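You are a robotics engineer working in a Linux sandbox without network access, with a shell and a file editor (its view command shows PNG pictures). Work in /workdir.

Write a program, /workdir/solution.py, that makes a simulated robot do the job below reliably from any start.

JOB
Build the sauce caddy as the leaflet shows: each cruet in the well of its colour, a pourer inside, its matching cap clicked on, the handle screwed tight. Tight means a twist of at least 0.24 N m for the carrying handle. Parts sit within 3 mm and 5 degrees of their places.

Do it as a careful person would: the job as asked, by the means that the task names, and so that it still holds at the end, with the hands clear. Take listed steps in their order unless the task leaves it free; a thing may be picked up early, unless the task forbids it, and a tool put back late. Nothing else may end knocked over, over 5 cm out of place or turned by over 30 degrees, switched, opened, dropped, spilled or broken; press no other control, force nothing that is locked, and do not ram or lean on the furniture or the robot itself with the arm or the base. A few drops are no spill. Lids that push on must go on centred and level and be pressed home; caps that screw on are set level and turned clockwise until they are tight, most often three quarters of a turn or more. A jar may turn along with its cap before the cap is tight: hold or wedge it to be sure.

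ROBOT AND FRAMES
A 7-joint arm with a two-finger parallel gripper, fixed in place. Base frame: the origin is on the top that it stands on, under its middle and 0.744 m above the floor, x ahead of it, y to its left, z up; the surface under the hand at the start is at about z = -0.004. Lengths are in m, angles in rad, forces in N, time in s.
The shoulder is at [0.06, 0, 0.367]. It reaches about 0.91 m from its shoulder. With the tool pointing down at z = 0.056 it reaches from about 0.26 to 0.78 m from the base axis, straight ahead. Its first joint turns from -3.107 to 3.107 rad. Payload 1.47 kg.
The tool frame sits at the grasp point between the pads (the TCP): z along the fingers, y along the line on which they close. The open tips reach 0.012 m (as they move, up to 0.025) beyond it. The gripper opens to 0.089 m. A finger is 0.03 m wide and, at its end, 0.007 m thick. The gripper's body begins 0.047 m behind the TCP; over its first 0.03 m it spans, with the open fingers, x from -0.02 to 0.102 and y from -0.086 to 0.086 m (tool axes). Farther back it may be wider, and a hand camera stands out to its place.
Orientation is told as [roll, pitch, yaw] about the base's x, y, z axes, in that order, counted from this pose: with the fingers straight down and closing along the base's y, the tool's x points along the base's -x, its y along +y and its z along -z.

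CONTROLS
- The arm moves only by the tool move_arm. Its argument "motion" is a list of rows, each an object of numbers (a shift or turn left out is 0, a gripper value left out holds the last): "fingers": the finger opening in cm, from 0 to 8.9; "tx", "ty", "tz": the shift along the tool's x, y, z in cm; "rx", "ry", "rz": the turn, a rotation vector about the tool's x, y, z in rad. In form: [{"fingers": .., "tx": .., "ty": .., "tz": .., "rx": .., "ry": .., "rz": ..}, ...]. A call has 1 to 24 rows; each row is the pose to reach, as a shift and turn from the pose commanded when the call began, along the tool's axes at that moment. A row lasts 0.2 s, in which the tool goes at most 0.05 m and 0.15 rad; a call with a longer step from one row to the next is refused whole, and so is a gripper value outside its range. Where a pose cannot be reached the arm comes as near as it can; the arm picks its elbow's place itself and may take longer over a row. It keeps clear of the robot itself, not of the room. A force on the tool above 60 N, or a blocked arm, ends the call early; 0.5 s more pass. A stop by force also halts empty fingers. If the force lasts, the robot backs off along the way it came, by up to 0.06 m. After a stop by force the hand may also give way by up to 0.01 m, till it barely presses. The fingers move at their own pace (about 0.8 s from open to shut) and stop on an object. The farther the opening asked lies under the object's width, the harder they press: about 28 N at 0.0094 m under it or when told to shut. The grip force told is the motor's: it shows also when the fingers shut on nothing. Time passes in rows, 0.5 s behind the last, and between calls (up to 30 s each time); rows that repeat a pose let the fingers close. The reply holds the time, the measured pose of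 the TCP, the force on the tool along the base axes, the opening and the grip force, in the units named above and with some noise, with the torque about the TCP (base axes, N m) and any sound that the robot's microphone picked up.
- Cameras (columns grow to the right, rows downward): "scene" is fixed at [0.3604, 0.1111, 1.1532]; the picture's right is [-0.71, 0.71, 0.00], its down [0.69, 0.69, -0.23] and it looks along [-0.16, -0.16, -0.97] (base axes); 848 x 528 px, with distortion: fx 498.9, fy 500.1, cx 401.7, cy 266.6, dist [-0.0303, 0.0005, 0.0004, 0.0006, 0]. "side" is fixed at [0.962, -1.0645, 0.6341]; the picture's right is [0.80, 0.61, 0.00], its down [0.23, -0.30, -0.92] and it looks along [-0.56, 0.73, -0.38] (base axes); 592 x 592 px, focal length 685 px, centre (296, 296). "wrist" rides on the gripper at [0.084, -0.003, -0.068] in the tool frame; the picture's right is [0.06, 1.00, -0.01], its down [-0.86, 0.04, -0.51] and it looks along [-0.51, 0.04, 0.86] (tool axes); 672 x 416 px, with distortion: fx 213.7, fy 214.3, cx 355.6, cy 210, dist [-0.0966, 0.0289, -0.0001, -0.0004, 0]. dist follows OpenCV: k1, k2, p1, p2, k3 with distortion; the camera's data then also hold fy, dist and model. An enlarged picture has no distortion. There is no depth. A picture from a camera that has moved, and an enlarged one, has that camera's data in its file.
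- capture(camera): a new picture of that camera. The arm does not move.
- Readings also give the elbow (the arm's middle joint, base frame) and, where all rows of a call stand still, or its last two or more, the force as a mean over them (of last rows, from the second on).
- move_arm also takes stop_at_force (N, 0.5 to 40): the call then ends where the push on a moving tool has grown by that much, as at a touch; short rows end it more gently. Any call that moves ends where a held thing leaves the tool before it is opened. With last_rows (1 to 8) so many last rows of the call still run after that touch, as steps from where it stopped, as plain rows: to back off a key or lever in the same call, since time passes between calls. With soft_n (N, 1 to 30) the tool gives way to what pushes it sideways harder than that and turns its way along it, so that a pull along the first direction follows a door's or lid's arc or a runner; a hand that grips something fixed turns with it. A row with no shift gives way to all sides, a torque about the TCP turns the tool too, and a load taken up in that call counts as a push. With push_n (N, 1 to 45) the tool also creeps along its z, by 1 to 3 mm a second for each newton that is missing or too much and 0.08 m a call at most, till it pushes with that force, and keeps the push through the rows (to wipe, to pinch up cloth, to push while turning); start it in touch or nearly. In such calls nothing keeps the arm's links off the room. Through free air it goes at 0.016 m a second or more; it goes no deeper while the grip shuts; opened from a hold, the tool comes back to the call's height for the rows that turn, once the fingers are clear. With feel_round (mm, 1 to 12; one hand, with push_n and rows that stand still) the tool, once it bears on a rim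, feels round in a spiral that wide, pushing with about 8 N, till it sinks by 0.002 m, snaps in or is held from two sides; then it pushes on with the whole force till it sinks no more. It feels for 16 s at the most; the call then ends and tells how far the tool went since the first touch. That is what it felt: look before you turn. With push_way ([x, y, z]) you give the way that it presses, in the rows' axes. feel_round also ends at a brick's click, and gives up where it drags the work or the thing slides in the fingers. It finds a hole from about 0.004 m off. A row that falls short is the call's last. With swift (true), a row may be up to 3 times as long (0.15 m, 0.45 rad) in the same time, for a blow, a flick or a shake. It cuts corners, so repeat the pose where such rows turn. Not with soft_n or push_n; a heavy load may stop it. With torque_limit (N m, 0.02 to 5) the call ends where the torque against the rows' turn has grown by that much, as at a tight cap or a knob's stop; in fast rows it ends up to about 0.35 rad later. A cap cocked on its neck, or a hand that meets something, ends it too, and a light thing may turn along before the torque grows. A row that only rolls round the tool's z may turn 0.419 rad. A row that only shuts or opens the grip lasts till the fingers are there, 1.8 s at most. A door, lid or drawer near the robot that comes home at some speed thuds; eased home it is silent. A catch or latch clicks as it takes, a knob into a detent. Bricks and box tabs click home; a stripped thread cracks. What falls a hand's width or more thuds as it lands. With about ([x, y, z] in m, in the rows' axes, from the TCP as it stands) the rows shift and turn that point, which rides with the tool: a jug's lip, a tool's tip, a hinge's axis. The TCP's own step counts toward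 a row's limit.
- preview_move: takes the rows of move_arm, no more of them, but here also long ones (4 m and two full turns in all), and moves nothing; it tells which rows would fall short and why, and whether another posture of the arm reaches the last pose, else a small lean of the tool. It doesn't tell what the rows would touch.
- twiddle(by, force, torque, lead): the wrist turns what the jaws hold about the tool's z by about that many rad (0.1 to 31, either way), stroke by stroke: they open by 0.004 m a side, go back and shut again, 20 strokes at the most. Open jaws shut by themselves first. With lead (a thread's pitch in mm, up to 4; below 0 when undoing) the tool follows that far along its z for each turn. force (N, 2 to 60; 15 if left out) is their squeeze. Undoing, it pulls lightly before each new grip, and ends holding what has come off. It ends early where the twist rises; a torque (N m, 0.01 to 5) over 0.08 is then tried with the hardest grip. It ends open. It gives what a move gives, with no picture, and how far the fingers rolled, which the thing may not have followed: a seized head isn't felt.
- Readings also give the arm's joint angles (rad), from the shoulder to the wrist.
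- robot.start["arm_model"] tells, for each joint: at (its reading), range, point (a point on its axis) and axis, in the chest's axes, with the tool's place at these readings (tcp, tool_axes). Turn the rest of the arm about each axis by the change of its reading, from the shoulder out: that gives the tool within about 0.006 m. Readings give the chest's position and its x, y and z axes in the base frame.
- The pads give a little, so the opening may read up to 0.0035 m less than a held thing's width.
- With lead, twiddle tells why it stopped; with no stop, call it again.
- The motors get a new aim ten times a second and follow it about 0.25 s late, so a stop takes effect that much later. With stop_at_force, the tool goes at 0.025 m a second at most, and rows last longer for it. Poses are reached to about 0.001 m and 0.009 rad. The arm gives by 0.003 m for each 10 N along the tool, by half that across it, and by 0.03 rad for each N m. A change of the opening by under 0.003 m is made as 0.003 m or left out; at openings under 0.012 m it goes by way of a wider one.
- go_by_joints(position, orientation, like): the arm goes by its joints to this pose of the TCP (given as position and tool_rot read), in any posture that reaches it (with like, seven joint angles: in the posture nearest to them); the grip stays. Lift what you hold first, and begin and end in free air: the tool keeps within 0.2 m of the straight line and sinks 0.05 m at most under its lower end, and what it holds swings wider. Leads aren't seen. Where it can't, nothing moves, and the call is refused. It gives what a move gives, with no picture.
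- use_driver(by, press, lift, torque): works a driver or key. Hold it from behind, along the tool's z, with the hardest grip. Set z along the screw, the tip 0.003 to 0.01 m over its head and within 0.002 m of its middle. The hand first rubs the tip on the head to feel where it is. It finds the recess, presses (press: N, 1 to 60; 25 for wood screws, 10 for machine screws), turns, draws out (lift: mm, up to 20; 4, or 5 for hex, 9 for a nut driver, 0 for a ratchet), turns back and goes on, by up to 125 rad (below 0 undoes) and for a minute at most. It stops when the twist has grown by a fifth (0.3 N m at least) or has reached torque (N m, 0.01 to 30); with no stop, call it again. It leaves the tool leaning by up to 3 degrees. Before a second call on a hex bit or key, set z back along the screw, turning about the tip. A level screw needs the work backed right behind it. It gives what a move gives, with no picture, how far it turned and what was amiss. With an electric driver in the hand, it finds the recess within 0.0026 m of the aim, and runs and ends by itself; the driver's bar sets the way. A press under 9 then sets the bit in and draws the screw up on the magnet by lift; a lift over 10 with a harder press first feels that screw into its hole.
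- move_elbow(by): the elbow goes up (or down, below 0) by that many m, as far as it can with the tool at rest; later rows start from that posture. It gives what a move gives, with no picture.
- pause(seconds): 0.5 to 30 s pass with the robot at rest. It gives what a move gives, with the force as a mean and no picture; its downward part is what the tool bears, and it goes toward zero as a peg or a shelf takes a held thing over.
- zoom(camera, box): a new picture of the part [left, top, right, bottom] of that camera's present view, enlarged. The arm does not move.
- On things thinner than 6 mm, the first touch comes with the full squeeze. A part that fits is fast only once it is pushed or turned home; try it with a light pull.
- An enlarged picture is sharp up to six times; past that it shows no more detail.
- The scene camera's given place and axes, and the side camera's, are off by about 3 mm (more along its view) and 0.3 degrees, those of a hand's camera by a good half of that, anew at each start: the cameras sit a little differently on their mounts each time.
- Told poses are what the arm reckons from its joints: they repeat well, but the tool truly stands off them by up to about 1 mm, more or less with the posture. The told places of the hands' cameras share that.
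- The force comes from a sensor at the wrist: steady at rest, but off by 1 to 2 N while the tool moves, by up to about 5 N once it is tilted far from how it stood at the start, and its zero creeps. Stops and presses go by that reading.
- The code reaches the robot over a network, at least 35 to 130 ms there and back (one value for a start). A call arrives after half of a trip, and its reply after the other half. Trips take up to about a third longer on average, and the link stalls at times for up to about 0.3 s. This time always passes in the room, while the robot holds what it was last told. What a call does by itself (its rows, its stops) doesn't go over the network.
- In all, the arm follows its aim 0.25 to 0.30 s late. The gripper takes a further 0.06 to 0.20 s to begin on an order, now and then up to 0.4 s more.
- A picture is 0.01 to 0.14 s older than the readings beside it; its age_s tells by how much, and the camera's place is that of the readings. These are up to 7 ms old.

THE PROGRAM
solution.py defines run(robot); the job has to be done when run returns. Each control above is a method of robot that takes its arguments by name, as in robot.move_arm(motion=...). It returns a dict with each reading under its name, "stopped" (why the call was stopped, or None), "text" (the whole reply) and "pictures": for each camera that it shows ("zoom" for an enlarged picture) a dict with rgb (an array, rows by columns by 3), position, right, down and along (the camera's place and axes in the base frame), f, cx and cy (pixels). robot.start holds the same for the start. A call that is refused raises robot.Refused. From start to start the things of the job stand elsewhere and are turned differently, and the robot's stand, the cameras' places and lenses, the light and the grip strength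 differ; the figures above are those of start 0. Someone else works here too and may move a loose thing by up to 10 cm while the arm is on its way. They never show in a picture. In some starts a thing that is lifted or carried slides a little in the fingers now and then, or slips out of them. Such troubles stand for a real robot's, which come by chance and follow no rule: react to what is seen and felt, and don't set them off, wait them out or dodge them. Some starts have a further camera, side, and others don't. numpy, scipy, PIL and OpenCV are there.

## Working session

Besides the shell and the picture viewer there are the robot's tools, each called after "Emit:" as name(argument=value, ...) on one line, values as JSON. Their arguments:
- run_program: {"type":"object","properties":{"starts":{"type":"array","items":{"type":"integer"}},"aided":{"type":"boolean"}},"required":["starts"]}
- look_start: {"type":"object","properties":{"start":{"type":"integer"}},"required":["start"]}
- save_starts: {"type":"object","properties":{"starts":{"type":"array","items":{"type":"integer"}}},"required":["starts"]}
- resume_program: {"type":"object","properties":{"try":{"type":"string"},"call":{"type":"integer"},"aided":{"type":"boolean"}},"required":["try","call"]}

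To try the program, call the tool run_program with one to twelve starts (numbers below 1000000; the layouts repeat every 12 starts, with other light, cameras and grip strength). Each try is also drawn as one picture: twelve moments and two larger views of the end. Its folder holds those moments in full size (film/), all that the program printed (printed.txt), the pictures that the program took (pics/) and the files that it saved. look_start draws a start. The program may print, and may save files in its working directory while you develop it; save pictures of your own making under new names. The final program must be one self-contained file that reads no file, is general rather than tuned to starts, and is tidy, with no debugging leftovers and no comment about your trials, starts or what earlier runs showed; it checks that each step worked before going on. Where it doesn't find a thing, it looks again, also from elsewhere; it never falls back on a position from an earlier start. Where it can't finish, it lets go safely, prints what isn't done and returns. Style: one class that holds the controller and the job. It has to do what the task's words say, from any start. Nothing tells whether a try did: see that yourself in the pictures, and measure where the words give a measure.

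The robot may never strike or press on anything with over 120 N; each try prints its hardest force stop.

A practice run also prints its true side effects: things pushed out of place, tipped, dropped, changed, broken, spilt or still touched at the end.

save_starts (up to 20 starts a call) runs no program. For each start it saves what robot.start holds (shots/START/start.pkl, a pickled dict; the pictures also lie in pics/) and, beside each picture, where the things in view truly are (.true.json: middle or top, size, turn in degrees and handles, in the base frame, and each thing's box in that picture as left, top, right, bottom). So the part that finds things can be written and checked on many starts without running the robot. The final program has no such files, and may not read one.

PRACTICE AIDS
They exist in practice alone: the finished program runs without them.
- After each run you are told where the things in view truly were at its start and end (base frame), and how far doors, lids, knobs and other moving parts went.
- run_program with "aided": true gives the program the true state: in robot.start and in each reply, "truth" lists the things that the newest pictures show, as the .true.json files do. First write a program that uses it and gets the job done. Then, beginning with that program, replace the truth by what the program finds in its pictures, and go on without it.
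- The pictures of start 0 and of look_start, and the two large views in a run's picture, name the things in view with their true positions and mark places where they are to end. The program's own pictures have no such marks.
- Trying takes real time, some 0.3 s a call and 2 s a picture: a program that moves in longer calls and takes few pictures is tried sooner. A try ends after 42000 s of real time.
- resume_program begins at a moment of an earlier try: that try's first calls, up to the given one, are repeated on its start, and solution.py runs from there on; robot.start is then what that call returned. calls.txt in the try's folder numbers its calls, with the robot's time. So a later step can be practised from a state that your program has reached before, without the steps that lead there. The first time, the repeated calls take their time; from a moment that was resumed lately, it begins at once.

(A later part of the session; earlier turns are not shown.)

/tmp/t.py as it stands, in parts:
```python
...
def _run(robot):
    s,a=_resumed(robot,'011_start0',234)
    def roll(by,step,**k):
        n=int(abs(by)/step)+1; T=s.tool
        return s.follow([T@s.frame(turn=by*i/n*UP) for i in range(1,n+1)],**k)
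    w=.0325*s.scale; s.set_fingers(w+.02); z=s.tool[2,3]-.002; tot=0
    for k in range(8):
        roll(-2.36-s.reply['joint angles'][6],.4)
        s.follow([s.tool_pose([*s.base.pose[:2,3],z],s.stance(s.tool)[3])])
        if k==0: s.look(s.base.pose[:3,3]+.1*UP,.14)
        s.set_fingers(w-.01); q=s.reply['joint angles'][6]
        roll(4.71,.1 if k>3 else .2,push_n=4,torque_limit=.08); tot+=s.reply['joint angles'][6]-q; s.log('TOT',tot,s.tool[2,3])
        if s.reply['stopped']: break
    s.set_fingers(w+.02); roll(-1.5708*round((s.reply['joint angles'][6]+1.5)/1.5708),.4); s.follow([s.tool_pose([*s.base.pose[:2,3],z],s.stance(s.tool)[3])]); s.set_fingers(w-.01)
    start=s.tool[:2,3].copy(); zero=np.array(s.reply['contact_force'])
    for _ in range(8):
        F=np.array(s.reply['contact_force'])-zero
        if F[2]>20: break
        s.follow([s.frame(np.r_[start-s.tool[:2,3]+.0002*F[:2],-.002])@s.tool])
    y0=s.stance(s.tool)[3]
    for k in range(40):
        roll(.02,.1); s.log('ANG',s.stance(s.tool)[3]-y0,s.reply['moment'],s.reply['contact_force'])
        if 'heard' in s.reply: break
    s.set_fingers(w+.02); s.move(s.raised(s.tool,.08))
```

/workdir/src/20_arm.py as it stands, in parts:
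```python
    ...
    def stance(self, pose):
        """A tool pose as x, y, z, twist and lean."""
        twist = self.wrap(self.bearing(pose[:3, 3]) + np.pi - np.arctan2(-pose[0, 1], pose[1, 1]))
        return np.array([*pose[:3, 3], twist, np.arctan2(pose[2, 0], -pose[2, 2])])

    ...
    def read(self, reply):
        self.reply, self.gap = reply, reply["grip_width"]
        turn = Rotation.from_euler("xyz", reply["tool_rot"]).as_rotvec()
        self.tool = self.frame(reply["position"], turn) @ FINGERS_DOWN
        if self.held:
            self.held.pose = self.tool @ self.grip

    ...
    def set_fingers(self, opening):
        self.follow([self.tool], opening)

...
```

```bash
cd /workdir && cat src/30_vision.py
```

```text
    # ------------------------------------------------------------------ pictures

    def view_of(self, picture):
        """A picture with its camera and its colour gradients."""
        told = np.eye(4)
        told[:3] = np.column_stack([picture[key] for key in ("right", "down", "along", "position")])
        rgb = np.asarray(picture["rgb"], np.float32)
        slopes = self.slopes(rgb)
        grain = max(0.3, float(np.median(np.linalg.norm(slopes[0][::3, ::3], axis=2))))
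        return SimpleNamespace(
            rgb=rgb, slopes=slopes, grain=grain, field=self.edge_field(slopes, grain),
            told=told, tool=self.tool, gap=self.gap,
            focal=np.array([picture["f"], picture.get("fy", picture["f"])]),
            centre=np.array([picture["cx"], picture["cy"]]) - 0.5,
            dist=picture.get("dist"), size=np.array(rgb.shape[1::-1]))

    def look(self, point, span):
        """An enlarged picture of the wrist camera that is about span (m) high at the point."""
        whole = self.first_view
        point = self.apply(whole.tool @ np.linalg.inv(self.tool), point)
        power = np.clip(whole.size[1] / span / self.pixels_per_metre(whole, point), 1.05, 6)
        half = whole.size / power / 2
        middle = np.clip(self.project(whole, point), half, whole.size - half)
        reply = self.robot.zoom(camera="wrist", box=np.r_[middle - half, middle + half].tolist())
        return self.view_of(reply["pictures"]["zoom"])

    @staticmethod
    def slopes(rgb):
        smooth = cv2.GaussianBlur(rgb, (0, 0), 0.7)
        return [cv2.Scharr(smooth, cv2.CV_32F, dx, 1 - dx, scale=1 / 32) for dx in (1, 0)]

    @staticmethod
    def edge_field(slopes, grain):
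        """Per pixel, how plain an edge is (0 to 1) times the cosine and sine of twice its normal's angle."""
        gx, gy = slopes
        xx, yy, xy = (gx * gx).sum(2), (gy * gy).sum(2), (gx * gy).sum(2)
        size = np.sqrt(xx + yy)
        ridge = np.clip(size - cv2.GaussianBlur(size, (0, 0), 2.5) - 0.5 * grain, 0, None)
        plain = ridge / (ridge + 1.5 * grain + 0.1 * size) / (xx + yy + 1e-6)
        return cv2.GaussianBlur(np.dstack([(xx - yy) * plain, 2 * xy * plain]), (0, 0), 0.6)

    @staticmethod
    def sample(image, pixels):
        """The image's values at a (rows, columns, 2) array of pixel places."""
        return cv2.remap(image, pixels.astype(np.float32), None, cv2.INTER_LINEAR,
                         borderMode=cv2.BORDER_REPLICATE)

    def camera(self, view):
        return view.told @ self.mount_fix

    def project(self, view, points, camera=None):
        camera = self.camera(view) if camera is None else camera
        local = (points - camera[:3, 3]) @ camera[:3, :3]
        flat = local[..., :2] / np.maximum(local[..., 2:], 1e-3)
        if view.dist is not None:
            r2 = np.minimum((flat ** 2).sum(-1, keepdims=True), 4.0)
            flat = flat * (1 + r2 * (view.dist[0] + r2 * view.dist[1]))
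        return flat * view.focal + view.centre

    def in_sight(self, view, points):
        """Which points lie inside the picture and are not hidden by the hand."""
        pixels = self.project(view, points)
        seen = ((pixels > 3) & (pixels < view.size - 4)).all(-1)
        to_tool = np.linalg.inv(view.tool)
        eye = self.apply(to_tool, self.camera(view)[:3, 3])
        rays = self.apply(to_tool, points) - eye + 1e-9
        for low, high in self.finger_boxes(view.gap):
            a, b = (low - 0.001 - eye) / rays, (high + 0.001 - eye) / rays
            enter, leave = np.minimum(a, b).max(-1), np.maximum(a, b).min(-1)
            seen &= ~((enter < leave) & (enter < 1) & (leave > 0))
        return seen

    # ------------------------------------------------------------------ edge models

    @staticmethod
    def solid_edges(solid, eye, pitch):
        """Points and directions along a solid's rims and its outline as seen from the eye (mm)."""
        origin = np.array([*solid.get("at", (0, 0)), 0.0])
        eye = eye - origin
        points, ways = [], []
        profile = np.array([(0, solid["wall"][0][1]), *solid["wall"], (0, solid["wall"][-1][1])])
        bends = [(*profile[k], np.diff(profile[k - 1:k + 2], axis=0)) for k in range(1, len(profile) - 1)
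                 if np.linalg.norm(profile[k] - solid["rims"], axis=1).min() > 5.5 and profile[k, 1] > 20]
        for radius, height, faces in [(*rim, None) for rim in solid["rims"]] + bends:
            angle = np.linspace(0, 2 * np.pi, max(12, int(2 * np.pi * radius / pitch)), endpoint=False)
            if faces is not None:
                outward = eye[0] * np.cos(angle) + eye[1] * np.sin(angle) - radius
                below, above = (dz * outward - dr * (eye[2] - height) for dr, dz in faces)
                angle = angle[below * above < 0]
            cos, sin = np.cos(angle), np.sin(angle)
            points.append(np.column_stack([radius * cos, radius * sin, np.full_like(cos, height)]))
            ways.append(np.column_stack([-sin, cos, 0 * cos]))
        for (r0, z0), (r1, z1) in zip(solid["wall"], solid["wall"][1:]):
            if z1 - z0 < 2:
                continue
            grazing = (r0 + (r1 - r0) / (z1 - z0) * (eye[2] - z0)) / (np.hypot(*eye[:2]) + 1e-6)
            if abs(grazing) < 1:
                count = int(np.ceil((z1 - z0) * np.hypot(*eye[:2]) / np.linalg.norm(eye) / pitch))
                share = (np.arange(count)[:, None] + 0.5) / count
                for angle in np.arctan2(eye[1], eye[0]) + np.array([-1, 1]) * np.arccos(grazing):
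                    a, b = (np.array([r * np.cos(angle), r * np.sin(angle), z]) for r, z in ((r0, z0), (r1, z1)))
                    points.append(a + share * (b - a))
                    ways.append(np.tile((b - a) / np.linalg.norm(b - a), (count, 1)))
        return np.vstack(points) + origin, np.vstack(ways)

    @staticmethod
    def hidden_by(kind, points, eye, skin=-0.15):
        """Which points a part hides from the eye; both in its own frame (mm)."""
        rays = eye - points
        rays /= np.linalg.norm(rays, axis=1, keepdims=True)
        steps = np.r_[0.8, 1.5, 2.5, np.arange(4, 30, 2.0), np.arange(30, 170, 4.0)]
        path = (points[:, None] + rays[:, None] * steps[:, None]).reshape(-1, 3)
        inside = np.zeros(len(path), bool)
        for solid in SHAPES[kind]:
            wall, (x, y) = np.array(solid["wall"]), solid.get("at", (0, 0))
            near = np.flatnonzero((path[:, 2] > wall[0, 1] - skin) & (path[:, 2] < wall[-1, 1] + skin))
            radius, height = np.hypot(path[near, 0] - x, path[near, 1] - y), path[near, 2]
            solid_there = radius < np.interp(height, wall[:, 1], wall[:, 0]) + skin
            if "bore" in solid:
                bore = np.array(solid["bore"])
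                solid_there &= radius > np.interp(height, bore[:, 1], bore[:, 0], -1, -1) - skin
            inside[near[solid_there]] = True
        return inside.reshape(len(points), len(steps)).any(1)

    def pieces(self, part):
        """A part by itself or, for the base, with all that has been put on it."""
        riders = [rider for rider in self.parts if part.kind == "base" and rider.seat is not None]
        return [part] + [SimpleNamespace(kind=rider.kind, pose=part.pose @ rider.seat) for rider in riders]

    def edges_seen(self, view, part, others=()):
        """The edge points of a part that the view can show, their directions (part's frame, m) and their share."""
        unit = self.scale * 1e-3
        lens = self.camera(view)[:3, 3]
        pieces = self.pieces(part)
        others = [other for other in others if part.kind != "base" or other.seat is None]
        points, ways, count = [], [], 0
        for piece in pieces:
            eye = self.apply(np.linalg.inv(piece.pose), lens) / unit
            pitch = max(2.5 * np.linalg.norm(eye) / view.focal[0], 3.0 if len(SHAPES[part.kind]) > 1 else 0.7)
            own, along = map(np.vstack, zip(*(self.solid_edges(s, eye, pitch) for s in SHAPES[piece.kind])))
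            keep = ~self.hidden_by(piece.kind, own, eye)
            count += keep.sum()
            world = self.apply(piece.pose, own * unit)
            keep &= self.in_sight(view, world)
            for other in pieces + others:
                if other is not piece and keep.any() and np.linalg.norm((other.pose - piece.pose)[:2, 3]) < 0.13:
                    inverse = np.linalg.inv(other.pose)
                    keep[keep] = ~self.hidden_by(other.kind, self.apply(inverse, world[keep]) / unit,
                                                 self.apply(inverse, lens) / unit, skin=0.3)
            points.append(world[keep])
            ways.append(along[keep] @ piece.pose[:3, :3].T)
        points = self.apply(np.linalg.inv(part.pose), np.vstack(points))
        return points, np.vstack(ways) @ part.pose[:3, :3], len(points) / max(count, 1)

    def pixels_per_metre(self, view, point):
        camera = self.camera(view)
        return view.focal[0] / max(0.02, (point - camera[:3, 3]) @ camera[:3, 2])

    def drawn(self, view, poses, points, ways):
        """Pixels and unit normals of a part's edges, for one pose or a stack of them."""
        turn = np.swapaxes(poses[..., :3, :3], -1, -2)
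        world = points @ turn + poses[..., None, :3, 3]
        pixels = self.project(view, world)
        along = self.project(view, world + 1e-4 * ways @ turn) - pixels
        return pixels, along[..., ::-1] * [1, -1] / (np.linalg.norm(along, axis=-1, keepdims=True) + 1e-12)

    def rate_poses(self, view, poses, points, ways, step):
        """How well each of many poses, about step (m) apart, lies on the picture's edges."""
        thin = slice(None, None, len(points) // 250 + 1)
        pixels, normals = self.drawn(view, poses, points[thin], ways[thin])
        blur = 0.4 * step * self.pixels_per_metre(view, self.apply(poses[0], points.mean(0)))
        field = self.sample(cv2.GaussianBlur(view.field, (0, 0), blur) if blur > 0.7 else view.field, pixels)
        nx, ny = normals[..., 0], normals[..., 1]
        return (field[..., 0] * (nx * nx - ny * ny) + field[..., 1] * 2 * nx * ny).mean(1)

    def match_edges(self, view, pose, points, ways, reach):
        """Looks across each model edge, about as far as reach (m), for the picture's edge."""
        pixels, normals = self.drawn(view, pose, points, ways)
        along = normals[:, ::-1] * [-1, 1]
        span = max(1.5, reach * self.pixels_per_metre(view, self.apply(pose, points.mean(0))))
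        steps = np.arange(-np.ceil(span) - 3, np.ceil(span) + 4)
        probes = pixels[:, None] + normals[:, None] * steps[:, None]
        gx, gy = (sum(self.sample(slope, probes + k * along[:, None]) for k in (-1.5, 0, 1.5)) / 3
                  for slope in view.slopes)
        across, lengthwise = (np.linalg.norm(gx * way[:, None, :1] + gy * way[:, None, 1:], axis=2)
                              for way in (normals, along))
        before, middle, after = across[:, 2:-4], across[:, 3:-3], across[:, 4:-2]
        plain = np.clip((middle - np.minimum(across[:, :-6], across[:, 6:])) / view.grain - 0.7, 0, None)
        plain = plain / (plain + 1.5)
        plain *= (middle >= before) & (middle > after) & (lengthwise[:, 3:-3] < 0.5 * middle)
        merit = plain * middle ** 0.25 * np.exp(-(steps[3:-3] / span) ** 2)
        pick = np.arange(len(points)), merit.argmax(1)
        bend = np.minimum(before[pick] - 2 * middle[pick] + after[pick], -1e-6)
        offsets = steps[3:-3][pick[1]] + np.clip(0.5 * (before[pick] - after[pick]) / bend, -0.5, 0.5)
        return SimpleNamespace(view=view, points=points, normals=normals,
                               pixels=pixels + normals * offsets[:, None],
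                               weights=plain[pick] / (1 + (offsets / (0.7 * span)) ** 4))

    @staticmethod
    def solve(matches, draw, slack, values=None):
        """Least squares for the values that put draw(values, match) on the matched edges.

        slack is each value's expected spread about zero.
        """
        slack = np.asarray(slack, float)
        values = np.zeros(len(slack)) if values is None else values
        for _ in range(2):
            normal, pull = np.eye(len(slack)), -values / slack
            for match in matches:
                miss, *nudged = (((match.pixels - draw(values + nudge, match)) * match.normals).sum(1)
                                 for nudge in [0, *np.diag(slack / 100)])
                slope = (miss - np.array(nudged)) * 100
                normal += (slope * match.weights / 9) @ slope.T
                pull += (slope * match.weights / 9) @ miss
            values = values + np.linalg.solve(normal, pull) * slack
        return values

    def fit(self, view, part, search=0.006, rise=0.0, tilt=0.0, others=(), trials=None, level=0.005):
        """Fits a part near its pose and gives a copy with the new pose and a score from 0 to 1.

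        search is how far to slide it level first (unless trial poses are given); rise (m) and
        tilt (rad) are how far its height and its axis are expected to be off.
        """
        found = SimpleNamespace(**{**vars(part), "score": 0.0, "shown": 0.0, "match": None})
        others = [other for other in others if other is not part]
        points, ways, _ = self.edges_seen(view, found, others)
        if len(points) < 12:
            return found
        step = max(0.0007, search / 10)
        if trials is None:
            offsets = np.arange(-round(search / step), round(search / step) + 1) * step
            trials = np.tile(part.pose, (len(offsets) ** 2, 1, 1))
            trials[:, :2, 3] += np.reshape(np.meshgrid(offsets, offsets), (2, -1)).T
        found.pose = start = trials[self.rate_poses(view, trials, points, ways, step).argmax()]
        points, ways, found.shown = self.edges_seen(view, found, others)
        if len(points) < 12:
            return found
        pivot = self.apply(start, points.mean(0))

        def moved(values):
            return self.frame(pivot + values[:3], values[3:]) @ self.frame(-pivot) @ start

        spin = 0.1 if len(SHAPES[part.kind]) > 1 or abs(start[2, 2]) < 0.9 else 0.0
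        values = None
        for reach in (0.0015, 0.001, 0.001, 0.0006, 0.0006):
            values = self.solve([self.match_edges(view, found.pose, points, ways, reach)],
                                lambda x, _: self.project(view, self.apply(moved(x), points)),
                                np.array([level, level, rise, tilt, tilt, spin]) + 1e-6, values)
            found.pose = moved(values)
        found.match = self.match_edges(view, found.pose, points, ways, 0.0007)
        found.score = float(found.match.weights.mean())
        return found

    def fit_mount(self, pose, sightings):
        """The wrist camera's true seat, the kit's size and the base's pose, from several fits of the base."""

        def draw(values, match):
            camera = self.camera(match.view) @ self.frame(values[7:10], values[10:])
            placed = pose @ self.frame(values[:3], values[3:6])
            return self.project(match.view, self.apply(placed, match.points * (1 + values[6])), camera)

        values = self.solve([sighting.match for sighting in sightings], draw,
                            [0.01] * 3 + [0.002, 0.002, 0.05, 0.03] + [0.002] * 3 + [0.004] * 3)
        self.mount_fix = self.mount_fix @ self.frame(values[7:10], values[10:])
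        self.scale *= 1 + values[6]
        return pose @ self.frame(values[:3], [0, 0, values[5]])

    # ------------------------------------------------------------------ finding parts

    def resting(self, kind, place, yaw=0.0, tilt=0.0):
        """The pose of a part that rests on the table with the middle of its axis over a place."""
        wall = np.vstack([solid["wall"] for solid in SHAPES[kind]]) * self.scale * 1e-3
        pose = self.frame(turn=yaw * UP) @ self.frame(turn=(0, tilt, 0))
        pose[:2, 3] = place[:2] - pose[:2, 2] * wall[:, 1].max() / 2
        pose[2, 3] = self.table + (wall[:, 0] * np.sin(tilt) - wall[:, 1] * np.cos(tilt)).max()
        return pose

    def length(self, kind):
        return max(solid["wall"][-1][1] for solid in SHAPES[kind]) * self.scale * 1e-3

    def middle(self, part):
        return self.apply(part.pose, UP * self.length(part.kind) / 2)

    def likely_poses(self, view, kind, rest, around, radius, count):
        """The best places for a resting part, by matching its edges in the picture laid flat."""
        tilt, level = np.radians(rest[0]), self.table + rest[1] * self.scale * 1e-3
        lens, unit = self.camera(view)[:3, 3], self.scale * 1e-3
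        ticks = np.linspace(-radius, radius, 60)
        area = np.column_stack([np.reshape(np.meshgrid(ticks, ticks), (2, -1)).T + around[:2], np.full(3600, level)])
        area = area[self.in_sight(view, area)]
        if len(area) < 9:
            return []
        centre = area.mean(0)
        cell = np.clip(1 / self.pixels_per_metre(view, centre), 0.001, 0.002)
        xs, ys = (np.arange(area[:, k].min() - 0.05, area[:, k].max() + 0.05, cell) for k in (0, 1))
        pixels = self.project(view, np.dstack([*np.meshgrid(xs, ys), np.full((len(ys), len(xs)), level)]))
        field = self.edge_field(self.slopes(self.sample(view.rgb, pixels)), view.grain)
        field *= ((pixels > 1) & (pixels < view.size - 2)).all(-1, keepdims=True)
        lying = 0 < rest[0] < 180
        field = cv2.GaussianBlur(field, (0, 0), 1.2 if lying or len(SHAPES[kind]) > 1 else 0.6)
        yaws = (np.arange(0, 2 * np.pi, 0.1) if lying else
                np.arange(0, FIFTH, 0.04) if len(SHAPES[kind]) > 1 else np.zeros(1))
        best, best_yaw = np.zeros((2, *field.shape[:2]))
        for yaw in yaws:
            pose = self.resting(kind, centre, yaw, tilt)
            eye = self.apply(np.linalg.inv(pose), lens) / unit
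            points, ways = map(np.vstack, zip(*(self.solid_edges(s, eye, 1.0) for s in SHAPES[kind])))
            points, ways = self.apply(pose, points * unit), ways @ pose[:3, :3].T
            keep = abs(points[:, 2] - level) < (0.7 * rest[1] if lying else 2) * unit
            a, b = (lens[:2] + (p - lens)[:, :2] * (level - lens[2]) / (p[:, 2:] - lens[2])
                    for p in (points[keep], points[keep] + 1e-4 * ways[keep]))
            twice = 2 * np.arctan2(*(b - a).T[::-1])
            cells = np.round((a - centre[:2]) / cell).astype(int)
            half = abs(cells).max()
            response = 0
            for channel, wave in enumerate((-np.cos(twice), -np.sin(twice))):
                kernel = np.zeros((2 * half + 1, 2 * half + 1), np.float32)
                np.add.at(kernel, (cells[:, 1] + half, cells[:, 0] + half), wave / len(wave))
                response = response + cv2.filter2D(field[..., channel], -1, kernel, borderType=cv2.BORDER_CONSTANT)
            best_yaw[response > best] = yaw
            best = np.maximum(best, response)
        best *= np.hypot(*np.meshgrid(xs - around[0], ys - around[1])) < radius
        rows, columns = np.nonzero((best == ndimage.maximum_filter(best, int(0.016 / cell))) & (best > 0.03))
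        return [self.resting(kind, np.array([xs[columns[k]], ys[rows[k]]]), best_yaw[rows[k], columns[k]], tilt)
                for k in np.argsort(-best[rows, columns])[:count]]

    @staticmethod
    def tint(rgb):
        return np.log(rgb + 20) @ np.array([[1, 0.5, 1 / 3], [-1, 0.5, 1 / 3], [0, -1, 1 / 3]], np.float32)

    def paint(self, view, part, well=None):
        """A part's colour (or that of a well's ring) against the table, as in PAINTS."""
        unit = self.scale * 1e-3
        circles = ([(24.8, 26), (26.3, 23), (21.8, 22)] if part.kind == "base" else
                   [(21, 40), (21, 25), (17, 53.6), (14, 57.3)] if part.kind == "cruet" else
                   [(16, 12), (16, 20), (16, 27), (14, 33), (14.5, 0)])
        angle = np.linspace(0, 2 * np.pi, 36, endpoint=False)
        x, y = (0, 0) if well is None else WELLS[well]
        points = np.vstack([np.column_stack([x + r * np.cos(angle), y + r * np.sin(angle), z + 0 * angle])
                            for r, z in circles])
        eye = self.apply(np.linalg.inv(part.pose), self.camera(view)[:3, 3]) / unit
        world = self.apply(part.pose, points * unit)
        keep = ~self.hidden_by(part.kind, points, eye) & self.in_sight(view, world)
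        if keep.sum() < 10:
            return np.full(3, np.nan)
        own = np.median(self.sample(view.rgb, self.project(view, world[keep])[None])[0], axis=0)
        distance = (100 if part.kind == "base" else 45) * unit
        beside = np.column_stack([distance * np.cos(angle), distance * np.sin(angle), 0 * angle])
        beside = self.project(view, beside + [*self.middle(part)[:2], self.table])
        return self.tint(own) - self.tint(np.median(self.sample(view.rgb, beside[None])[0], axis=0))

    def sightings(self, views, kind, rests, around, radius, count, others=()):
        """Where the views show a part of a kind, best first, each rated by all views that have it in sight."""
        seeds = [self.fit(view, SimpleNamespace(kind=kind, pose=pose), 0.002, others=others)
                 for view in views for rest in rests
                 for pose in self.likely_poses(view, kind, rest, around, radius, count)]
        found = []
        for seed in sorted(seeds, key=lambda seed: -seed.score * seed.shown ** 0.5):
            if seed.score < 0.4 or seed.shown < 0.4 or any(
                    np.linalg.norm(self.middle(seed) - self.middle(other)) < 0.008 for other in found):
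                continue
            fits = [self.fit(view, seed, 0.0025, others=others) for view in views
                    if self.in_sight(view, self.middle(seed)[None])[0]]
            fits = sorted((fit for fit in fits if fit.shown > 0.6), key=lambda fit: -fit.score)[:3] or [seed]
            seed.score = np.average([0.4] + [fit.score for fit in fits], weights=[0.3] + [fit.shown for fit in fits])
            seed.fits = fits
            found.append(seed)
        return sorted(found, key=lambda part: -part.score)
```

```bash
cd /workdir && cat src/40_survey.py src/50_job.py; cat dev/trace.py dev/build.sh dev/v.py dev/ed.py
```

```text
    # ------------------------------------------------------------------ taking stock

    def overview(self, position, twist):
        """Two pictures from high up that together cover the table on one side of the hand."""
        self.move(self.tool_pose([*position[:2], LOOKOUT_HEIGHT], twist), opening=WIDEST)
        camera = self.tool @ np.linalg.inv(self.first_view.tool) @ self.first_view.told
        return [self.look(self.apply(camera, (side, -0.19, 1)), 0.83) for side in (-0.42, 0.42)]

    def find_base(self, position):
        """Finds the base, and roughly the kit's size, by looking round from over a place."""
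        for twist in (0.0, 1.5, 2.9, -1.5):
            best = []
            for view in self.overview(position, twist):
                for self.scale in np.arange(0.88, 1.13, 0.04):
                    for pose in self.likely_poses(view, "base", RESTS["base"][0], position, 0.5, 1):
                        base = self.fit(view, SimpleNamespace(kind="base", pose=pose), 0.002, rise=0.01)
                        best.append((base.score * min(1, base.shown + 0.3), self.scale, base))
            merit, self.scale, base = max(best, key=lambda entry: entry[0], default=(0, 1.0, None))
            if merit > 0.5:
                return base
        raise RuntimeError("the base was not found")

    def measure_base(self):
        """Views the base from all sides, which also tells the table's height and the camera's true seat."""
        position = self.tool[:3, 3]
        for _ in range(4):
            base = self.find_base(position)
            position, views = base.pose[:3, 3], []
            for distance, twist, lean in ((0.28, -1.2, 0), (0.16, -2.2, 0), (0.1, -1, 0), (0.13, 0, -0.4),
                                          (0.13, 1.2, 0.4), (0.1, 2.2, 0), (0.28, 1.5, 0)):
                self.move(self.backed(self.tool_pose(position + 0.045 * UP, twist, lean), distance))
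                views.append(self.look(position + 0.02 * UP, 0.22))
                seen = self.fit(views[-1], base, 0.012, rise=0.01, tilt=0.01)
                if seen.score < PLAIN["base"]:
                    break
            else:
                for search in (0.012, 0.004, 0.002):
                    fits = [self.fit(view, base, search, rise=0.01, tilt=0.01) for view in views]
                    base.pose = self.fit_mount(base.pose, fits)
                fits = [self.fit(view, base, 0.002) for view in views]
                if max(np.linalg.norm((fit.pose - base.pose)[:3, 3]) for fit in fits) < 0.0015:
                    paints = [np.nanmedian([self.paint(view, base, well) for view in views], axis=0)
                              for well in range(5)]
                    self.wells = dict(zip(self.name_colours(paints), WELLS))
                    self.base, self.parts, self.table = base, [base], base.pose[2, 3]
                    base.seat = None
                    return
        raise RuntimeError("the base could not be measured")

    @staticmethod
    def name_colours(paints):
        """Gives each of five paints another of the five colours."""
        misfit = ((np.nan_to_num(paints)[:, None] - [PAINTS[colour] for colour in COLOURS]) ** 2).sum(2)
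        return [COLOURS[k] for k in linear_sum_assignment(misfit)[1]]

    def overlap(self, one, other):
        """Whether two parts would take up the same piece of the table."""
        one, other = (cv2.convexHull(self.surface(part)[:, :2].astype(np.float32) * 1e3) for part in (one, other))
        return cv2.intersectConvexConvex(one, other)[0] > 0.2 * min(map(cv2.contourArea, (one, other)))

    def find_parts(self):
        """Finds all loose parts; while some are missing it looks from further places."""
        middle = self.bearing(self.base.pose[:3, 3])
        rounds = [[(-0.55, 0.4, 1.57), (-0.55, 0.4, -1.57), (0, 0.4, -1.57), (0, 0.4, 1.57),
                   (0.55, 0.4, 1.57), (0.55, 0.4, -1.57)],
                  [(0.8, 0.3, -2.4), (0.8, 0.3, 0), (0.8, 0.3, 2.4), (-0.8, 0.3, 2.4), (-0.8, 0.3, 0),
                   (-0.8, 0.3, -2.4)],
                  [(-0.4, 0.55, -1.57), (-0.4, 0.55, 1.57), (0.4, 0.55, 1.57), (0.4, 0.55, -1.57)]]
        for stations in rounds:
            for aside, radius, twist in stations:
                place = SHOULDER + radius * np.array([np.cos(middle + aside), np.sin(middle + aside)])
                self.overviews += self.overview(place, twist)
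            missing = self.sort_out(self.overviews)
            if not missing:
                break
        else:
            raise RuntimeError("not found: " + ", ".join(missing))
        for kind in ("cruet", "cap"):
            five = [part for part in self.parts if part.kind == kind]
            for part in five:
                part.paint = np.nanmedian([self.paint(fit.match.view, fit) for fit in part.fits], axis=0)
            for part, colour in zip(five, self.name_colours([part.paint for part in five])):
                part.colour = colour
        self.map_free_space()

    def sort_out(self, views):
        """Takes the best sightings that can all be true at once, and tells which kinds are still missing."""
        missing = [kind for kind, _ in STEPS]
        seen = [part for kind in HANDLING for part in self.sightings(
            views, kind, RESTS[kind][:1], self.base.pose[:3, 3], 0.7, missing.count(kind) + 2)]
        self.parts = [self.base]
        for part in sorted(seen, key=lambda part: -part.score - 0.1 * (part.kind in ("handle", "cruet"))):
            if part.kind in missing and part.score > PLAIN[part.kind] and not any(
                    self.overlap(part, other) for other in self.parts):
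                part.colour = part.seat = None
                self.parts.append(part)
                missing.remove(part.kind)
        return missing

    def map_free_space(self):
        """Notes the area over which the kit lies and, in each overview, what looks like bare table."""
        self.work_area = ConvexHull(np.r_[self.obstacles()[:, :2], [SHOULDER]]).equations
        angle = np.linspace(0, 2 * np.pi, 12, endpoint=False)
        ring = np.column_stack([0.04 * np.cos(angle), 0.04 * np.sin(angle), 0 * angle])
        beside = np.vstack([ring + [*part.pose[:2, 3], self.table] for part in self.parts[1:]])
        tints = [self.tint(cv2.blur(view.rgb, (5, 5))) for view in self.overviews]
        samples = np.vstack([self.sample(tint, self.project(view, beside)[None])[0][self.in_sight(view, beside)]
                             for view, tint in zip(self.overviews, tints)])
        usual = np.median(samples, axis=0)
        spread = np.maximum(5 * np.median(abs(samples - usual), axis=0), [0.04, 0.06, 0.2])
        for view, tint in zip(self.overviews, tints):
            view.bare = cv2.blur((abs(tint - usual) < spread).all(2).astype(np.float32), (15, 15)) ** 3

    # ------------------------------------------------------------------ picking up

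    def span(self, kind):
        return {"base": 0.22, "guard": 0.2, "handle": 0.14, "cruet": 0.12}.get(kind, 0.085)

    def refit(self, part, search):
        """Looks at a part where it should be, takes over its pose and tells whether it was there."""
        seen = self.fit(self.look(self.middle(part), self.span(part.kind)), part, search, others=self.parts)
        if seen.score > PLAIN[part.kind]:
            part.pose = seen.pose
        return seen.score > PLAIN[part.kind]

    def search(self, part):
        """Looks for a part that is not where it was, from ever more sides."""
        around = self.middle(part)
        others = [other for other in self.parts if other is not part]
        twist = self.stance(self.tool)[3]
        views = []
        for turn in (0, 1.5, 3, -1.5):
            self.travel(self.tool_pose([*self.tool[:2, 3], 0.26], np.clip(self.wrap(twist + turn), -2.8, 2.8)), WIDEST)
            views.append(self.look(around, 0.3))
            for seen in self.sightings(views, part.kind, RESTS[part.kind], around, 0.16, 6, others):
                if seen.score > PLAIN[part.kind] and not any(self.overlap(seen, other) for other in others):
                    part.pose = seen.pose
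                    return
        raise RuntimeError(f"a {part.kind} was lost")

    def grips(self, part):
        """Tool poses in which the fingers can close on a part as it rests."""
        spec, unit = HANDLING[part.kind], self.scale * 1e-3
        point = self.apply(part.pose, spec.grip * unit * UP)
        if part.pose[2, 2] > 0.9:
            lowest = part.pose[2, 3] + spec.tips * unit
            leans = (0,) if part.kind == "guard" else (0, 0.2, -0.2, 0.4, -0.4, 0.6)
            ways = [(twist, lean) for twist in np.arange(-2.85, 2.9, 0.15) for lean in leans]
        else:
            lowest = self.table + 0.003
            twist = self.wrap(self.bearing(point) - np.arctan2(part.pose[1, 2], part.pose[0, 2]))
            ways = [(twist, -0.35), (self.wrap(twist + np.pi), 0.8)]
        return [self.backed(self.tool_pose(point, twist, lean), self.tip_reach(spec.width * unit)
                            - (point[2] - lowest - 0.015 * abs(np.sin(lean))) / np.cos(lean))
                for twist, lean in ways]

    def pick(self, part):
        """Takes a part off the table and tells whether it is in the hand."""
        width = HANDLING[part.kind].width * self.scale * 1e-3
        opening = width + 0.018
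        pose = self.best_pose(self.grips(part), opening, part, self.backed, 0.1)
        if pose is None:
            raise RuntimeError(f"a {part.kind} is out of reach")
        grip = np.linalg.inv(pose) @ part.pose
        clear = self.tip_reach(opening) - self.apply(np.linalg.inv(pose), self.surface(part))[:, 2].min()
        if not self.travel(self.backed(pose, 0.1), opening):
            return False
        for search, distance in ((0.012, clear + 0.015), (0.004, 0)):
            if not self.refit(part, search):
                self.search(part)
                return False
            goal = self.backed(part.pose @ np.linalg.inv(grip), distance)
            if not self.move(goal, 0.02 if distance else 0.01, opening):
                self.move(self.backed(goal, 0.1))
                return False
        self.set_fingers(width - 0.01)
        if abs(self.gap + 0.001 - width) > 0.005:
            self.set_fingers(opening)
            self.move(self.backed(self.tool, 0.1))
            return False
        self.held, self.grip = part, np.linalg.inv(self.tool) @ part.pose
        self.grip[1, 3] = 0
        self.move(self.backed(self.tool, 0.1), 0.03)
        return self.check_grip(self.look(self.middle(part), self.span(part.kind)))

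    def check_grip(self, view):
        """Measures how the part sits between the fingers, where it may have slid or swung."""
        part = self.held
        pad = self.apply(self.grip, HANDLING[part.kind].grip * self.scale * 1e-3 * UP)
        trials = np.array([self.raised(self.tool, -slide) @ self.frame(pad, (0, swing, 0)) @ self.frame(-pad) @ self.grip
                           for slide in np.arange(-0.002, 0.016, 0.0007) for swing in np.arange(-0.3, 0.31, 0.03)])
        seen = max((self.fit(view, part, 0.002, rise=0.002, tilt=0.03, trials=start, level=0.0005)
                    for start in (part.pose[None], trials)), key=lambda fit: fit.score)
        if seen.score > PLAIN[part.kind]:
            part.pose, self.grip = seen.pose, np.linalg.inv(self.tool) @ seen.pose
        return seen.score > PLAIN[part.kind]

    # ------------------------------------------------------------------ putting in

    def seat_of(self, kind, colour):
        """Where a part belongs, in the frame of the caddy's base."""
        return self.frame(np.array([*self.wells.get(colour, (0, 0)), HANDLING[kind].seat]) * self.scale * 1e-3)

    def holding_at(self, foot, twist):
        """The tool pose that has the held part upright with its foot at a point."""
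        pose = self.tool_pose(foot, twist, np.arctan2(self.grip[0, 2], -self.grip[2, 2]))
        return self.frame(foot - (pose @ self.grip)[:3, 3]) @ pose

    def check_base(self):
        """Measures again where the caddy stands, with all that is on it."""
        if not self.refit(self.base, 0.012):
            self.search(self.base)
            return False
        for part in self.parts:
            if part.seat is not None:
                part.pose = self.base.pose @ part.seat
        return True

    def guard_skew(self, pose):
        turn = self.base.pose[:3, :3].T @ (pose @ self.grip)[:3, :3]
        return self.wrap(np.arctan2(turn[1, 0], turn[0, 0]), FIFTH)

    def let_go(self, spare=0.012):
        self.held = None
        self.set_fingers(self.gap + spare)

    def insert(self, part, colour):
        spec, unit = HANDLING[part.kind], self.scale * 1e-3
        seat = self.seat_of(part.kind, colour)
        foot = (self.base.pose @ seat)[:3, 3]
        twists = np.arange(-2.85, 2.9, 0.15)
        if part.kind == "guard":
            twists = self.guard_skew(self.holding_at(foot, 0)) + FIFTH * np.arange(-2, 3)
        hover = max(spec.entry * unit + 0.03, self.table + 0.1 * self.scale + 0.02 - foot[2])
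        pose = self.best_pose([self.holding_at(foot, twist) for twist in twists], self.gap + 0.012, part, self.raised,
                              hover, 0.05 * abs(twists - self.stance(self.tool)[3]))
        if pose is None:
            raise RuntimeError("no room")
        twist = self.stance(self.frame(foot - pose[:3, 3]) @ pose)[3]
        self.travel(self.raised(pose, hover))
        if not self.check_base():
            return self.insert(part, colour)
        foot = (self.base.pose @ seat)[:3, 3]
        if part.kind == "guard":
            twist += self.guard_skew(self.holding_at(foot, twist))
        view = self.look((self.middle(part) + foot) / 2 if spec.seat > 80 else self.middle(part), self.span(part.kind))
        self.check_grip(view)
        if spec.seat > 80:
            cruet = next(other for other in self.parts if other.kind == "cruet" and other.colour == colour)
            seen = self.fit(view, cruet, 0.003, others=self.parts)
            if seen.score > PLAIN["cruet"]:
                foot[:2] = seen.pose[:2, 3]
        pose = self.holding_at(foot, twist)
        self.move(self.raised(pose, self.tool[2, 3] - pose[2, 3] - 0.01))
        self.move(self.raised(pose, spec.entry * unit + 0.004), 0.02)
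        self.move(self.raised(pose, -0.004), 0.003, stop_at_force=5)
        short = part.pose[2, 3] - foot[2]
        self.log("SHORT", part.kind, short, self.reply["contact_force"])
        if part.kind == "cap":
            self.follow([self.tool] * 8, push_n=20)
            self.log("PUSH", part.pose[2, 3] - foot[2], self.reply["text"])
        if part.kind == "handle":
            self.look(foot, 0.1)
            for k in range(3):
                self.read(self.robot.twiddle(by=12, lead=2, torque=0.3))
                self.log("TW", part.pose[2, 3] - foot[2], self.reply["text"])
                if self.reply["stopped"]:
                    break
        self.let_go()
        part.seat = seat
        part.pose = self.frame(foot - (self.base.pose @ seat)[:3, 3]) @ self.base.pose @ seat
        self.move(self.raised(self.tool, 0.06), 0.02)
        self.fit(self.look(self.middle(part), self.span(part.kind)), part, 0.002, rise=0.005, tilt=0.03, level=0.0007,
                 others=self.parts, trials=np.array([self.raised(part.pose, by) for by in np.arange(-0.008, 0.02, 0.0007)]))
        if part.kind == "cap":
            top = foot + self.length("cap") * UP
            self.move(self.tool_pose(top + (self.tip_reach(0) + 0.015) * UP, twist), opening=0.0)
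            self.set_fingers(0.0)
            self.move(self.tool_pose(top + (self.tip_reach(0) - 0.008) * UP, twist), 0.003, stop_at_force=4)
            self.log("TOUCH", self.tool[2, 3] - self.tip_reach(0) - top[2], self.reply["contact_force"])
            self.follow([self.tool] * 12, push_n=45)
            self.log("PUSH", self.tool[2, 3] - self.tip_reach(0) - top[2], self.reply["text"])
            self.move(self.raised(self.tool, 0.06), 0.02, opening=0.05)
            self.fit(self.look(self.middle(part), self.span(part.kind)), part, 0.002, rise=0.005, tilt=0.03, level=0.0007,
                     others=self.parts, trials=np.array([self.raised(part.pose, by) for by in np.arange(-0.008, 0.02, 0.0007)]))

    def stand_up(self, part):
        """Sets the held part down upright on a free piece of the table."""
        points = self.obstacles(part)[:, :2]
        spots = [np.r_[spot, self.table] for spot in self.vacated
                 if np.linalg.norm(points - spot, axis=1).min() > 0.045]
        options = [(spot, twist) for spot in spots for twist in np.arange(-2.8, 2.9, 0.2)]
        extra = np.array([30 * max(0.27 - np.linalg.norm(spot[:2] - SHOULDER), 0) for spot, _ in options])
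        pose = self.best_pose([self.holding_at(*option) for option in options], self.gap + 0.03, part, self.raised, 0.08, extra)
        if pose is None:
            raise RuntimeError("no room to stand")
        foot = (pose @ self.grip)[:3, 3]
        twist = self.stance(self.frame(foot - pose[:3, 3]) @ pose)[3]
        self.travel(self.raised(pose, 0.08))
        self.check_grip(self.look(self.middle(part), self.span(part.kind)))
        pose = self.holding_at(foot, twist)
        self.move(self.raised(pose, 0.008), 0.02)
        self.move(self.raised(pose, -0.006), 0.002, stop_at_force=4)
        self.let_go(0.03)
        part.pose = self.resting(part.kind, part.pose[:3, 3])
        self.move(self.raised(self.backed(self.tool, 0.04), 0.05), 0.02)

    def install(self, kind, colour):
        loose = [part for part in self.parts if part.kind == kind and part.seat is None
                 and part.colour in (None, colour)]
        part = loose[0]
        for _ in range(6):
            place = self.middle(part)[:2]
            if not self.pick(part):
                if self.held:
                    raise RuntimeError("unsure grip")
                continue
            self.vacated.append(place)
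            if self.grip[2, 2] > -0.8:
                self.stand_up(part)
                continue
            self.insert(part, colour)
            return
        raise RuntimeError(f"the {kind} could not be put in")

    def build(self):
        self.vacated = []
        self.get_ready()
        self.measure_base()
        self.find_parts()
        for kind, colour in STEPS:
            if abs(self.reply["joint angles"][2]) > 1.2:
                self.move(self.tool_pose([*self.tool[:2, 3], 0.3], self.stance(self.tool)[3]))
                try:
                    self.unwind()
                except self.robot.Refused as e:
                    self.log("REFUSED", e)
            self.install(kind, colour)
        self.move(self.raised(self.tool, 0.08))


def run(robot):
    CaddyBuilder(robot).build()


# ---- dev tracing
import time as _time, pickle as _pickle, traceback as _tb
_LOG=open('log.txt','w'); _D=[0]; _N=[0,0]; _VIEWS=[]
def _f(x):
    if isinstance(x,SimpleNamespace):
        if hasattr(x,'kind'): return '%s/%s@%s'%(x.kind,getattr(x,'colour',''),np.round(x.pose[:3,3]*1e3,1).tolist())+('' if x.pose[2,2]>.999 else ' ax%s'%np.round(x.pose[:3,2],2).tolist())
        return 'view%s'%getattr(x,'n','')
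    if isinstance(x,np.ndarray) and x.shape==(4,4): return 'P%s'%np.round(_B[0].stance(x),3).tolist()
    if isinstance(x,(np.ndarray,float,np.floating)): return str(np.round(x,4).tolist()) if np.size(x)<8 else 'arr'
    if isinstance(x,(list,tuple)): return '[%d]'%len(x) if len(x)>7 else '['+' '.join(map(_f,x))+']'
    if callable(x): return x.__name__
    return str(x).replace('\n',' | ')
def _log(*a): print('%6.1f #%d '%(_B[0].reply['time_s'],_N[0])+' '*_D[0]+' '.join(map(_f,a)),file=_LOG,flush=True)
CaddyBuilder.log=lambda s,*a:_log(*a)
_B=[None]
def _wrap(name,enter):
    fn=getattr(CaddyBuilder,name,None)
    if fn is None: return
    def g(s,*a,**k):
        if enter: _log('>',name,*a)
        _D[0]+=1
        try: r=fn(s,*a,**k)
        finally: _D[0]-=1
        if r is not None or not enter: _log('<',name,r)
        return r
    setattr(CaddyBuilder,name,g)
for _n in 'install pick insert search stand_up set_down find_base measure_base find_parts screw tighten press_home recover take_out nudge give_up feel_in'.split(): _wrap(_n,True)
for _n in 'best_pose sort_out check_base check_grip is_seated height_over_seat final_check'.split(): _wrap(_n,False)
_Q=[0]
def _quiet(name):
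    fn=getattr(CaddyBuilder,name)
    def g(s,*a,**k):
        _Q[0]+=1
        try: r=fn(s,*a,**k)
        finally: _Q[0]-=1
        if name=='sightings': _log('sightings',a[1],' '.join('%.2f%s%s'%(p.score,np.round(s.middle(p)[:2]*1e3).astype(int).tolist(),'' if p.pose[2,2]>.9 else 't%d'%np.degrees(np.arccos(p.pose[2,2]))) for p in r[:8]))
        return r
    setattr(CaddyBuilder,name,g)
_quiet('sightings'); _quiet('find_base')
_fit=CaddyBuilder.fit
def _fit2(s,view,part,*a,**k):
    r=_fit(s,view,part,*a,**k)
    if not _Q[0]:
        _log('fit',view,part.kind,'held' if part is s.held else '','%.2f shown %.2f'%(r.score,r.shown),'d',np.round((r.pose-part.pose)[:3,3]*1e3,1),'rot',np.round(cv2.Rodrigues(r.pose[:3,:3]@part.pose[:3,:3].T)[0].ravel(),3))
        _VIEWS[view.n]['fits'].append((part.kind,part.pose.copy(),r.pose.copy(),r.score))
    return r
CaddyBuilder.fit=_fit2
_vo=CaddyBuilder.view_of
def _vo2(s,p):
    _B[0]=s; v=_vo(s,p); v.n=len(_VIEWS)
    _VIEWS.append(dict(p,rgb=cv2.imencode('.jpg',p['rgb'],[1,97,cv2.IMWRITE_JPEG_SAMPLING_FACTOR,cv2.IMWRITE_JPEG_SAMPLING_FACTOR_444])[1],tool=s.tool,gap=s.gap,call=_N[0],fits=[],fix=s.mount_fix,scale=s.scale,table=s.table,parts=[(q.kind,getattr(q,'colour',None),q.pose.copy(),q is s.held,getattr(q,'seat',None)) for q in s.parts]))
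    return v
CaddyBuilder.view_of=_vo2
_KEYS={'stopped','text','time_s','position','tool_rot','contact_force','moment','grip_width','finger_force','joint angles','elbow','chest position','chest axes','pictures','truth','mean force',"joints allow a turn about the tool's z of"}
class _Robot:
    def __init__(s,r): s.r=r; s.start=r.start; s.Refused=r.Refused; s.seen={}
    def __getattr__(s,name):
        def g(**k):
            _N[0]+=1
            r=getattr(s.r,name)(**k)
            opts={a:b for a,b in k.items() if a not in('motion','box','camera')}
            extra=[l for l in r['text'].split('\n') if l.split(':')[0] not in _KEYS]
            if name=='preview_move':
                if 'fall short: row' in r['text']: _log('preview',r['text'][r['text'].find('('):][:130])
            elif name!='zoom':
                b=_B[0]; T=b.frame(r['position'],Rotation.from_euler('xyz',r['tool_rot']).as_rotvec())@FINGERS_DOWN
                _log('.',name if name!='move_arm' else 'm%d'%len(k['motion']),opts if opts and name!='go_by_joints' else '',T,'g%.1f'%(r['grip_width']*1e3),'F',np.round(r['contact_force'],1),'Mz %.2f q '%r['moment'][2]+' '.join('%.1f'%q for q in r['joint angles'])+' ;','STOP' if r['stopped'] else '',re.sub('; the commanded pose now lies[^|]*| on the tool changed by as much as was asked','',' | '.join(extra))[:500])
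            return r
        return g
_inst=CaddyBuilder.install; _SN={}
def _light(x,drop): return SimpleNamespace(**{k:v for k,v in vars(x).items() if k not in drop})
def _inst2(s,*a):
    d={k:v for k,v in vars(s).items() if k not in('robot','base','overviews','reply')}
    d['parts']=[_light(p,('fits','match')) for p in s.parts]; d['first_view']=_light(s.first_view,('rgb','slopes','field'))
    _SN[_N[0]]=_pickle.dumps((a,d)); _SN['ov']=[_light(v,('rgb','slopes','field')) for v in s.overviews]
    return _inst(s,*a)
CaddyBuilder.install=_inst2
_run=run
def run(robot):
    t=_time.time(); c=_time.process_time()
    try: _run(_Robot(robot))
    except Exception: _log('CRASH',_tb.format_exc()); print(_tb.format_exc()[-120:])
    _log('END real %.0f cpu %.0f'%(_time.time()-t,_time.process_time()-c))
    _pickle.dump(_SN,open('states.pkl','wb'))
    _pickle.dump(_VIEWS,open('views.pkl','wb'))
#!/bin/bash
# build.sh [final]
cd /workdir
python3 - "$1" <<'P'
import sys,glob
s='\n'.join(open(f).read().rstrip('\n')+'\n' for f in sorted(glob.glob('src/*.py')))
open('dev/clean.py','w').write(s)
if sys.argv[1]!='final': s+=open('dev/trace.py').read()
if sys.argv[1] not in('','final'): s+=open(sys.argv[1]).read()
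open('solution.py','w').write(s); compile(s,'solution.py','exec'); print(len(s.split('\n')),'lines')
P
import sys,os; os.environ['OMP_NUM_THREADS']='1'; sys.path.insert(0,'/workdir/dev')
from common import *
exec(open('/workdir/dev/clean.py').read())
np.set_printoptions(precision=3,suppress=True,linewidth=200)
_C={}
def views(run):
    if run not in _C: _C[run]=pickle.load(open(glob.glob(f'/workdir/runs/{run.replace("_","_start")}/views.pkl')[0],'rb'))
    return _C[run]
def state(run,n):
    d=views(run)[n]; b=CaddyBuilder.__new__(CaddyBuilder); b.tool=d['tool']; b.gap=d['gap']; b.mount_fix=d['fix']; b.scale=d['scale']; b.table=d['table']; b.held=None
    b.parts=[]
    for k,c,P,h,seat in d['parts']:
        b.parts.append(SimpleNamespace(kind=k,colour=c,pose=P,seat=seat))
        if h: b.held=b.parts[-1]; b.grip=np.linalg.inv(b.tool)@P
    b.base=b.parts[0] if b.parts else None; b.log=lambda *a:None
    v=b.view_of(dict(d,rgb=cv2.imdecode(d['rgb'],1))); v.fits=d['fits']; v.n=n
    return b,v
def overlay(b,v,parts,z=1.5,others=()):
    im=cv2.resize(v.rgb[:,:,::-1].astype(np.uint8),None,fx=z,fy=z,interpolation=cv2.INTER_CUBIC)
    for p in parts:
        P,W,_=b.edges_seen(v,p,others)
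        for u in (b.project(v,b.apply(p.pose,P))+.5)*z-.5: cv2.circle(im,(int(u[0]*16),int(u[1]*16)),10,(255,0,255),-1,cv2.LINE_AA,4)
    return im
def grid(ims,cols,out='/tmp/v.png'):
    while len(ims)%cols: ims.append(ims[0]*0)
    cv2.imwrite(out,np.vstack([np.hstack(ims[i:i+cols]) for i in range(0,len(ims),cols)]))
if __name__=='__main__':
    ims=[]; A=[(a.split(':')[0],n) for a in sys.argv[1:] for n in a.split(':')[1].split(',')]
    z=1.4 if len(A)==1 else 1 if len(A)<5 else .7
    for run,n in A:
        b,v=state(run,int(n.rstrip('r')))
        im=overlay(b,v,[] if n[-1]=='r' else [SimpleNamespace(kind=f[0],pose=f[2]) for f in v.fits],z)
        cv2.putText(im,f'{run}:{n} '+' '.join('%.2f'%f[3] for f in v.fits),(5,18),0,.55,(0,255,255),2); ims.append(im)
    grid(ims,1 if len(A)==1 else 2 if len(A)<5 else 3)
import glob
def rep(a,b,n=1):
    hits=[f for f in glob.glob('/workdir/src/*.py') if a in open(f).read()]
    c=sum(open(f).read().count(a) for f in hits)
    assert c==n or (n==0 and c),(c,a)
    for f in hits:
        s=open(f).read().replace(a,b); open(f,'w').write(s)
def meth(name,text):
    import re
    for f in glob.glob('/workdir/src/*.py'):
        s=open(f).read()
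        m=re.search(r'(    @staticmethod\n)?    def %s\(.*?(?=\n    @staticmethod|\n    def |\n    # ---|\n\ndef |\Z)'%name,s,re.S)
        if m:
            open(f,'w').write(s[:m.start()]+(text.strip('\n')+'\n' if text else '')+s[m.end()+(0 if text else 1):]); return
    raise KeyError(name)
```

```bash
cd /workdir && python3 - <<'P'
s=open('/tmp/t.py').read()
s=s.replace("""    for k in range(8):
        roll(-2.36-s.reply['joint angles'][6],.4)""","""    for k in range(10):
        s.set_fingers(w+.02)
        roll(-2.36-s.reply['joint angles'][6],.4)""")
s=s.replace("roll(4.71,.1 if k>3 else .2,push_n=4,torque_limit=.08); tot+=s.reply['joint angles'][6]-q","y=s.stance(s.tool)[3]; roll(4.71,.1 if k>3 else .2,push_n=4,torque_limit=.08); tot+=(s.stance(s.tool)[3]-y+.1)%(2*np.pi)-.1")
open('/tmp/t.py','w').write(s)
P
dev/build.sh /tmp/t.py
```

```text
1140 lines
```

Emit:
resume_program(try="011_start0", call=234)

```text
start 0: the program ran to its end; ended at 440 s after 82 calls; force stops 0; side effects: none; picture: runs/013_start0/film.png
truly, at the start (base frame, m): round caddy base middle [0.284, 0.102, 0.036], turned -37.0 degrees; steel sleeve middle [0.2, -0.094, 0.01], turned 53.0 degrees; five-ring guard middle [0.554, -0.08, 0.005], turned -34.0 degrees; white cruet middle [0.433, 0.156, 0.037], turned -173.0 degrees; pourer middle [0.457, -0.282, 0.012], turned 0.0 degrees; black cruet middle [0.194, 0.233, 0.037], turned 27.0 degrees; pourer middle [0.339, -0.179, 0.012], turned 40.0 degrees; yellow cruet middle [0.366, -0.124, 0.037], turned -26.0 degrees; pourer middle [0.144, 0.356, 0.012], turned -15.0 degrees; red cruet middle [0.186, 0.404, 0.037], turned 67.0 degrees; pourer middle [0.238, 0.312, 0.012], turned -26.0 degrees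; green cruet middle [0.077, 0.302, 0.037], turned 16.0 degrees; pourer middle [0.207, -0.292, 0.012], turned 141.0 degrees; carrying handle middle [0.407, -0.05, 0.014], turned 32.0 degrees; white cruet cap middle [0.416, -0.19, 0.014], turned -23.0 degrees; black cruet cap middle [0.077, 0.4, 0.014], turned -94.0 degrees
truly, at the end (base frame, m): round caddy base middle [0.284, 0.102, 0.036], turned -38.0 degrees; steel sleeve middle [0.284, 0.102, 0.03], turned -59.0 degrees; five-ring guard middle [0.288, 0.106, 0.052], turned -38.0 degrees; white cruet middle [0.323, 0.151, 0.057], turned -114.0 degrees; pourer middle [0.457, -0.282, 0.012], turned 0.0 degrees; black cruet middle [0.248, 0.153, 0.057], turned 63.0 degrees; pourer middle [0.339, -0.179, 0.012], turned 40.0 degrees; yellow cruet middle [0.223, 0.084, 0.057], turned 32.0 degrees; pourer middle [0.144, 0.356, 0.012], turned -15.0 degrees; red cruet middle [0.283, 0.04, 0.057], turned 115.0 degrees; pourer middle [0.238, 0.312, 0.012], turned -26.0 degrees; green cruet middle [0.343, 0.081, 0.057], turned -21.0 degrees; pourer middle [0.207, -0.292, 0.012], turned 141.0 degrees; carrying handle middle [0.284, 0.102, 0.11], turned -82.0 degrees; white cruet cap middle [0.416, -0.19, 0.014], turned -23.0 degrees; black cruet cap middle [0.077, 0.4, 0.014], turned -94.0 degrees
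```

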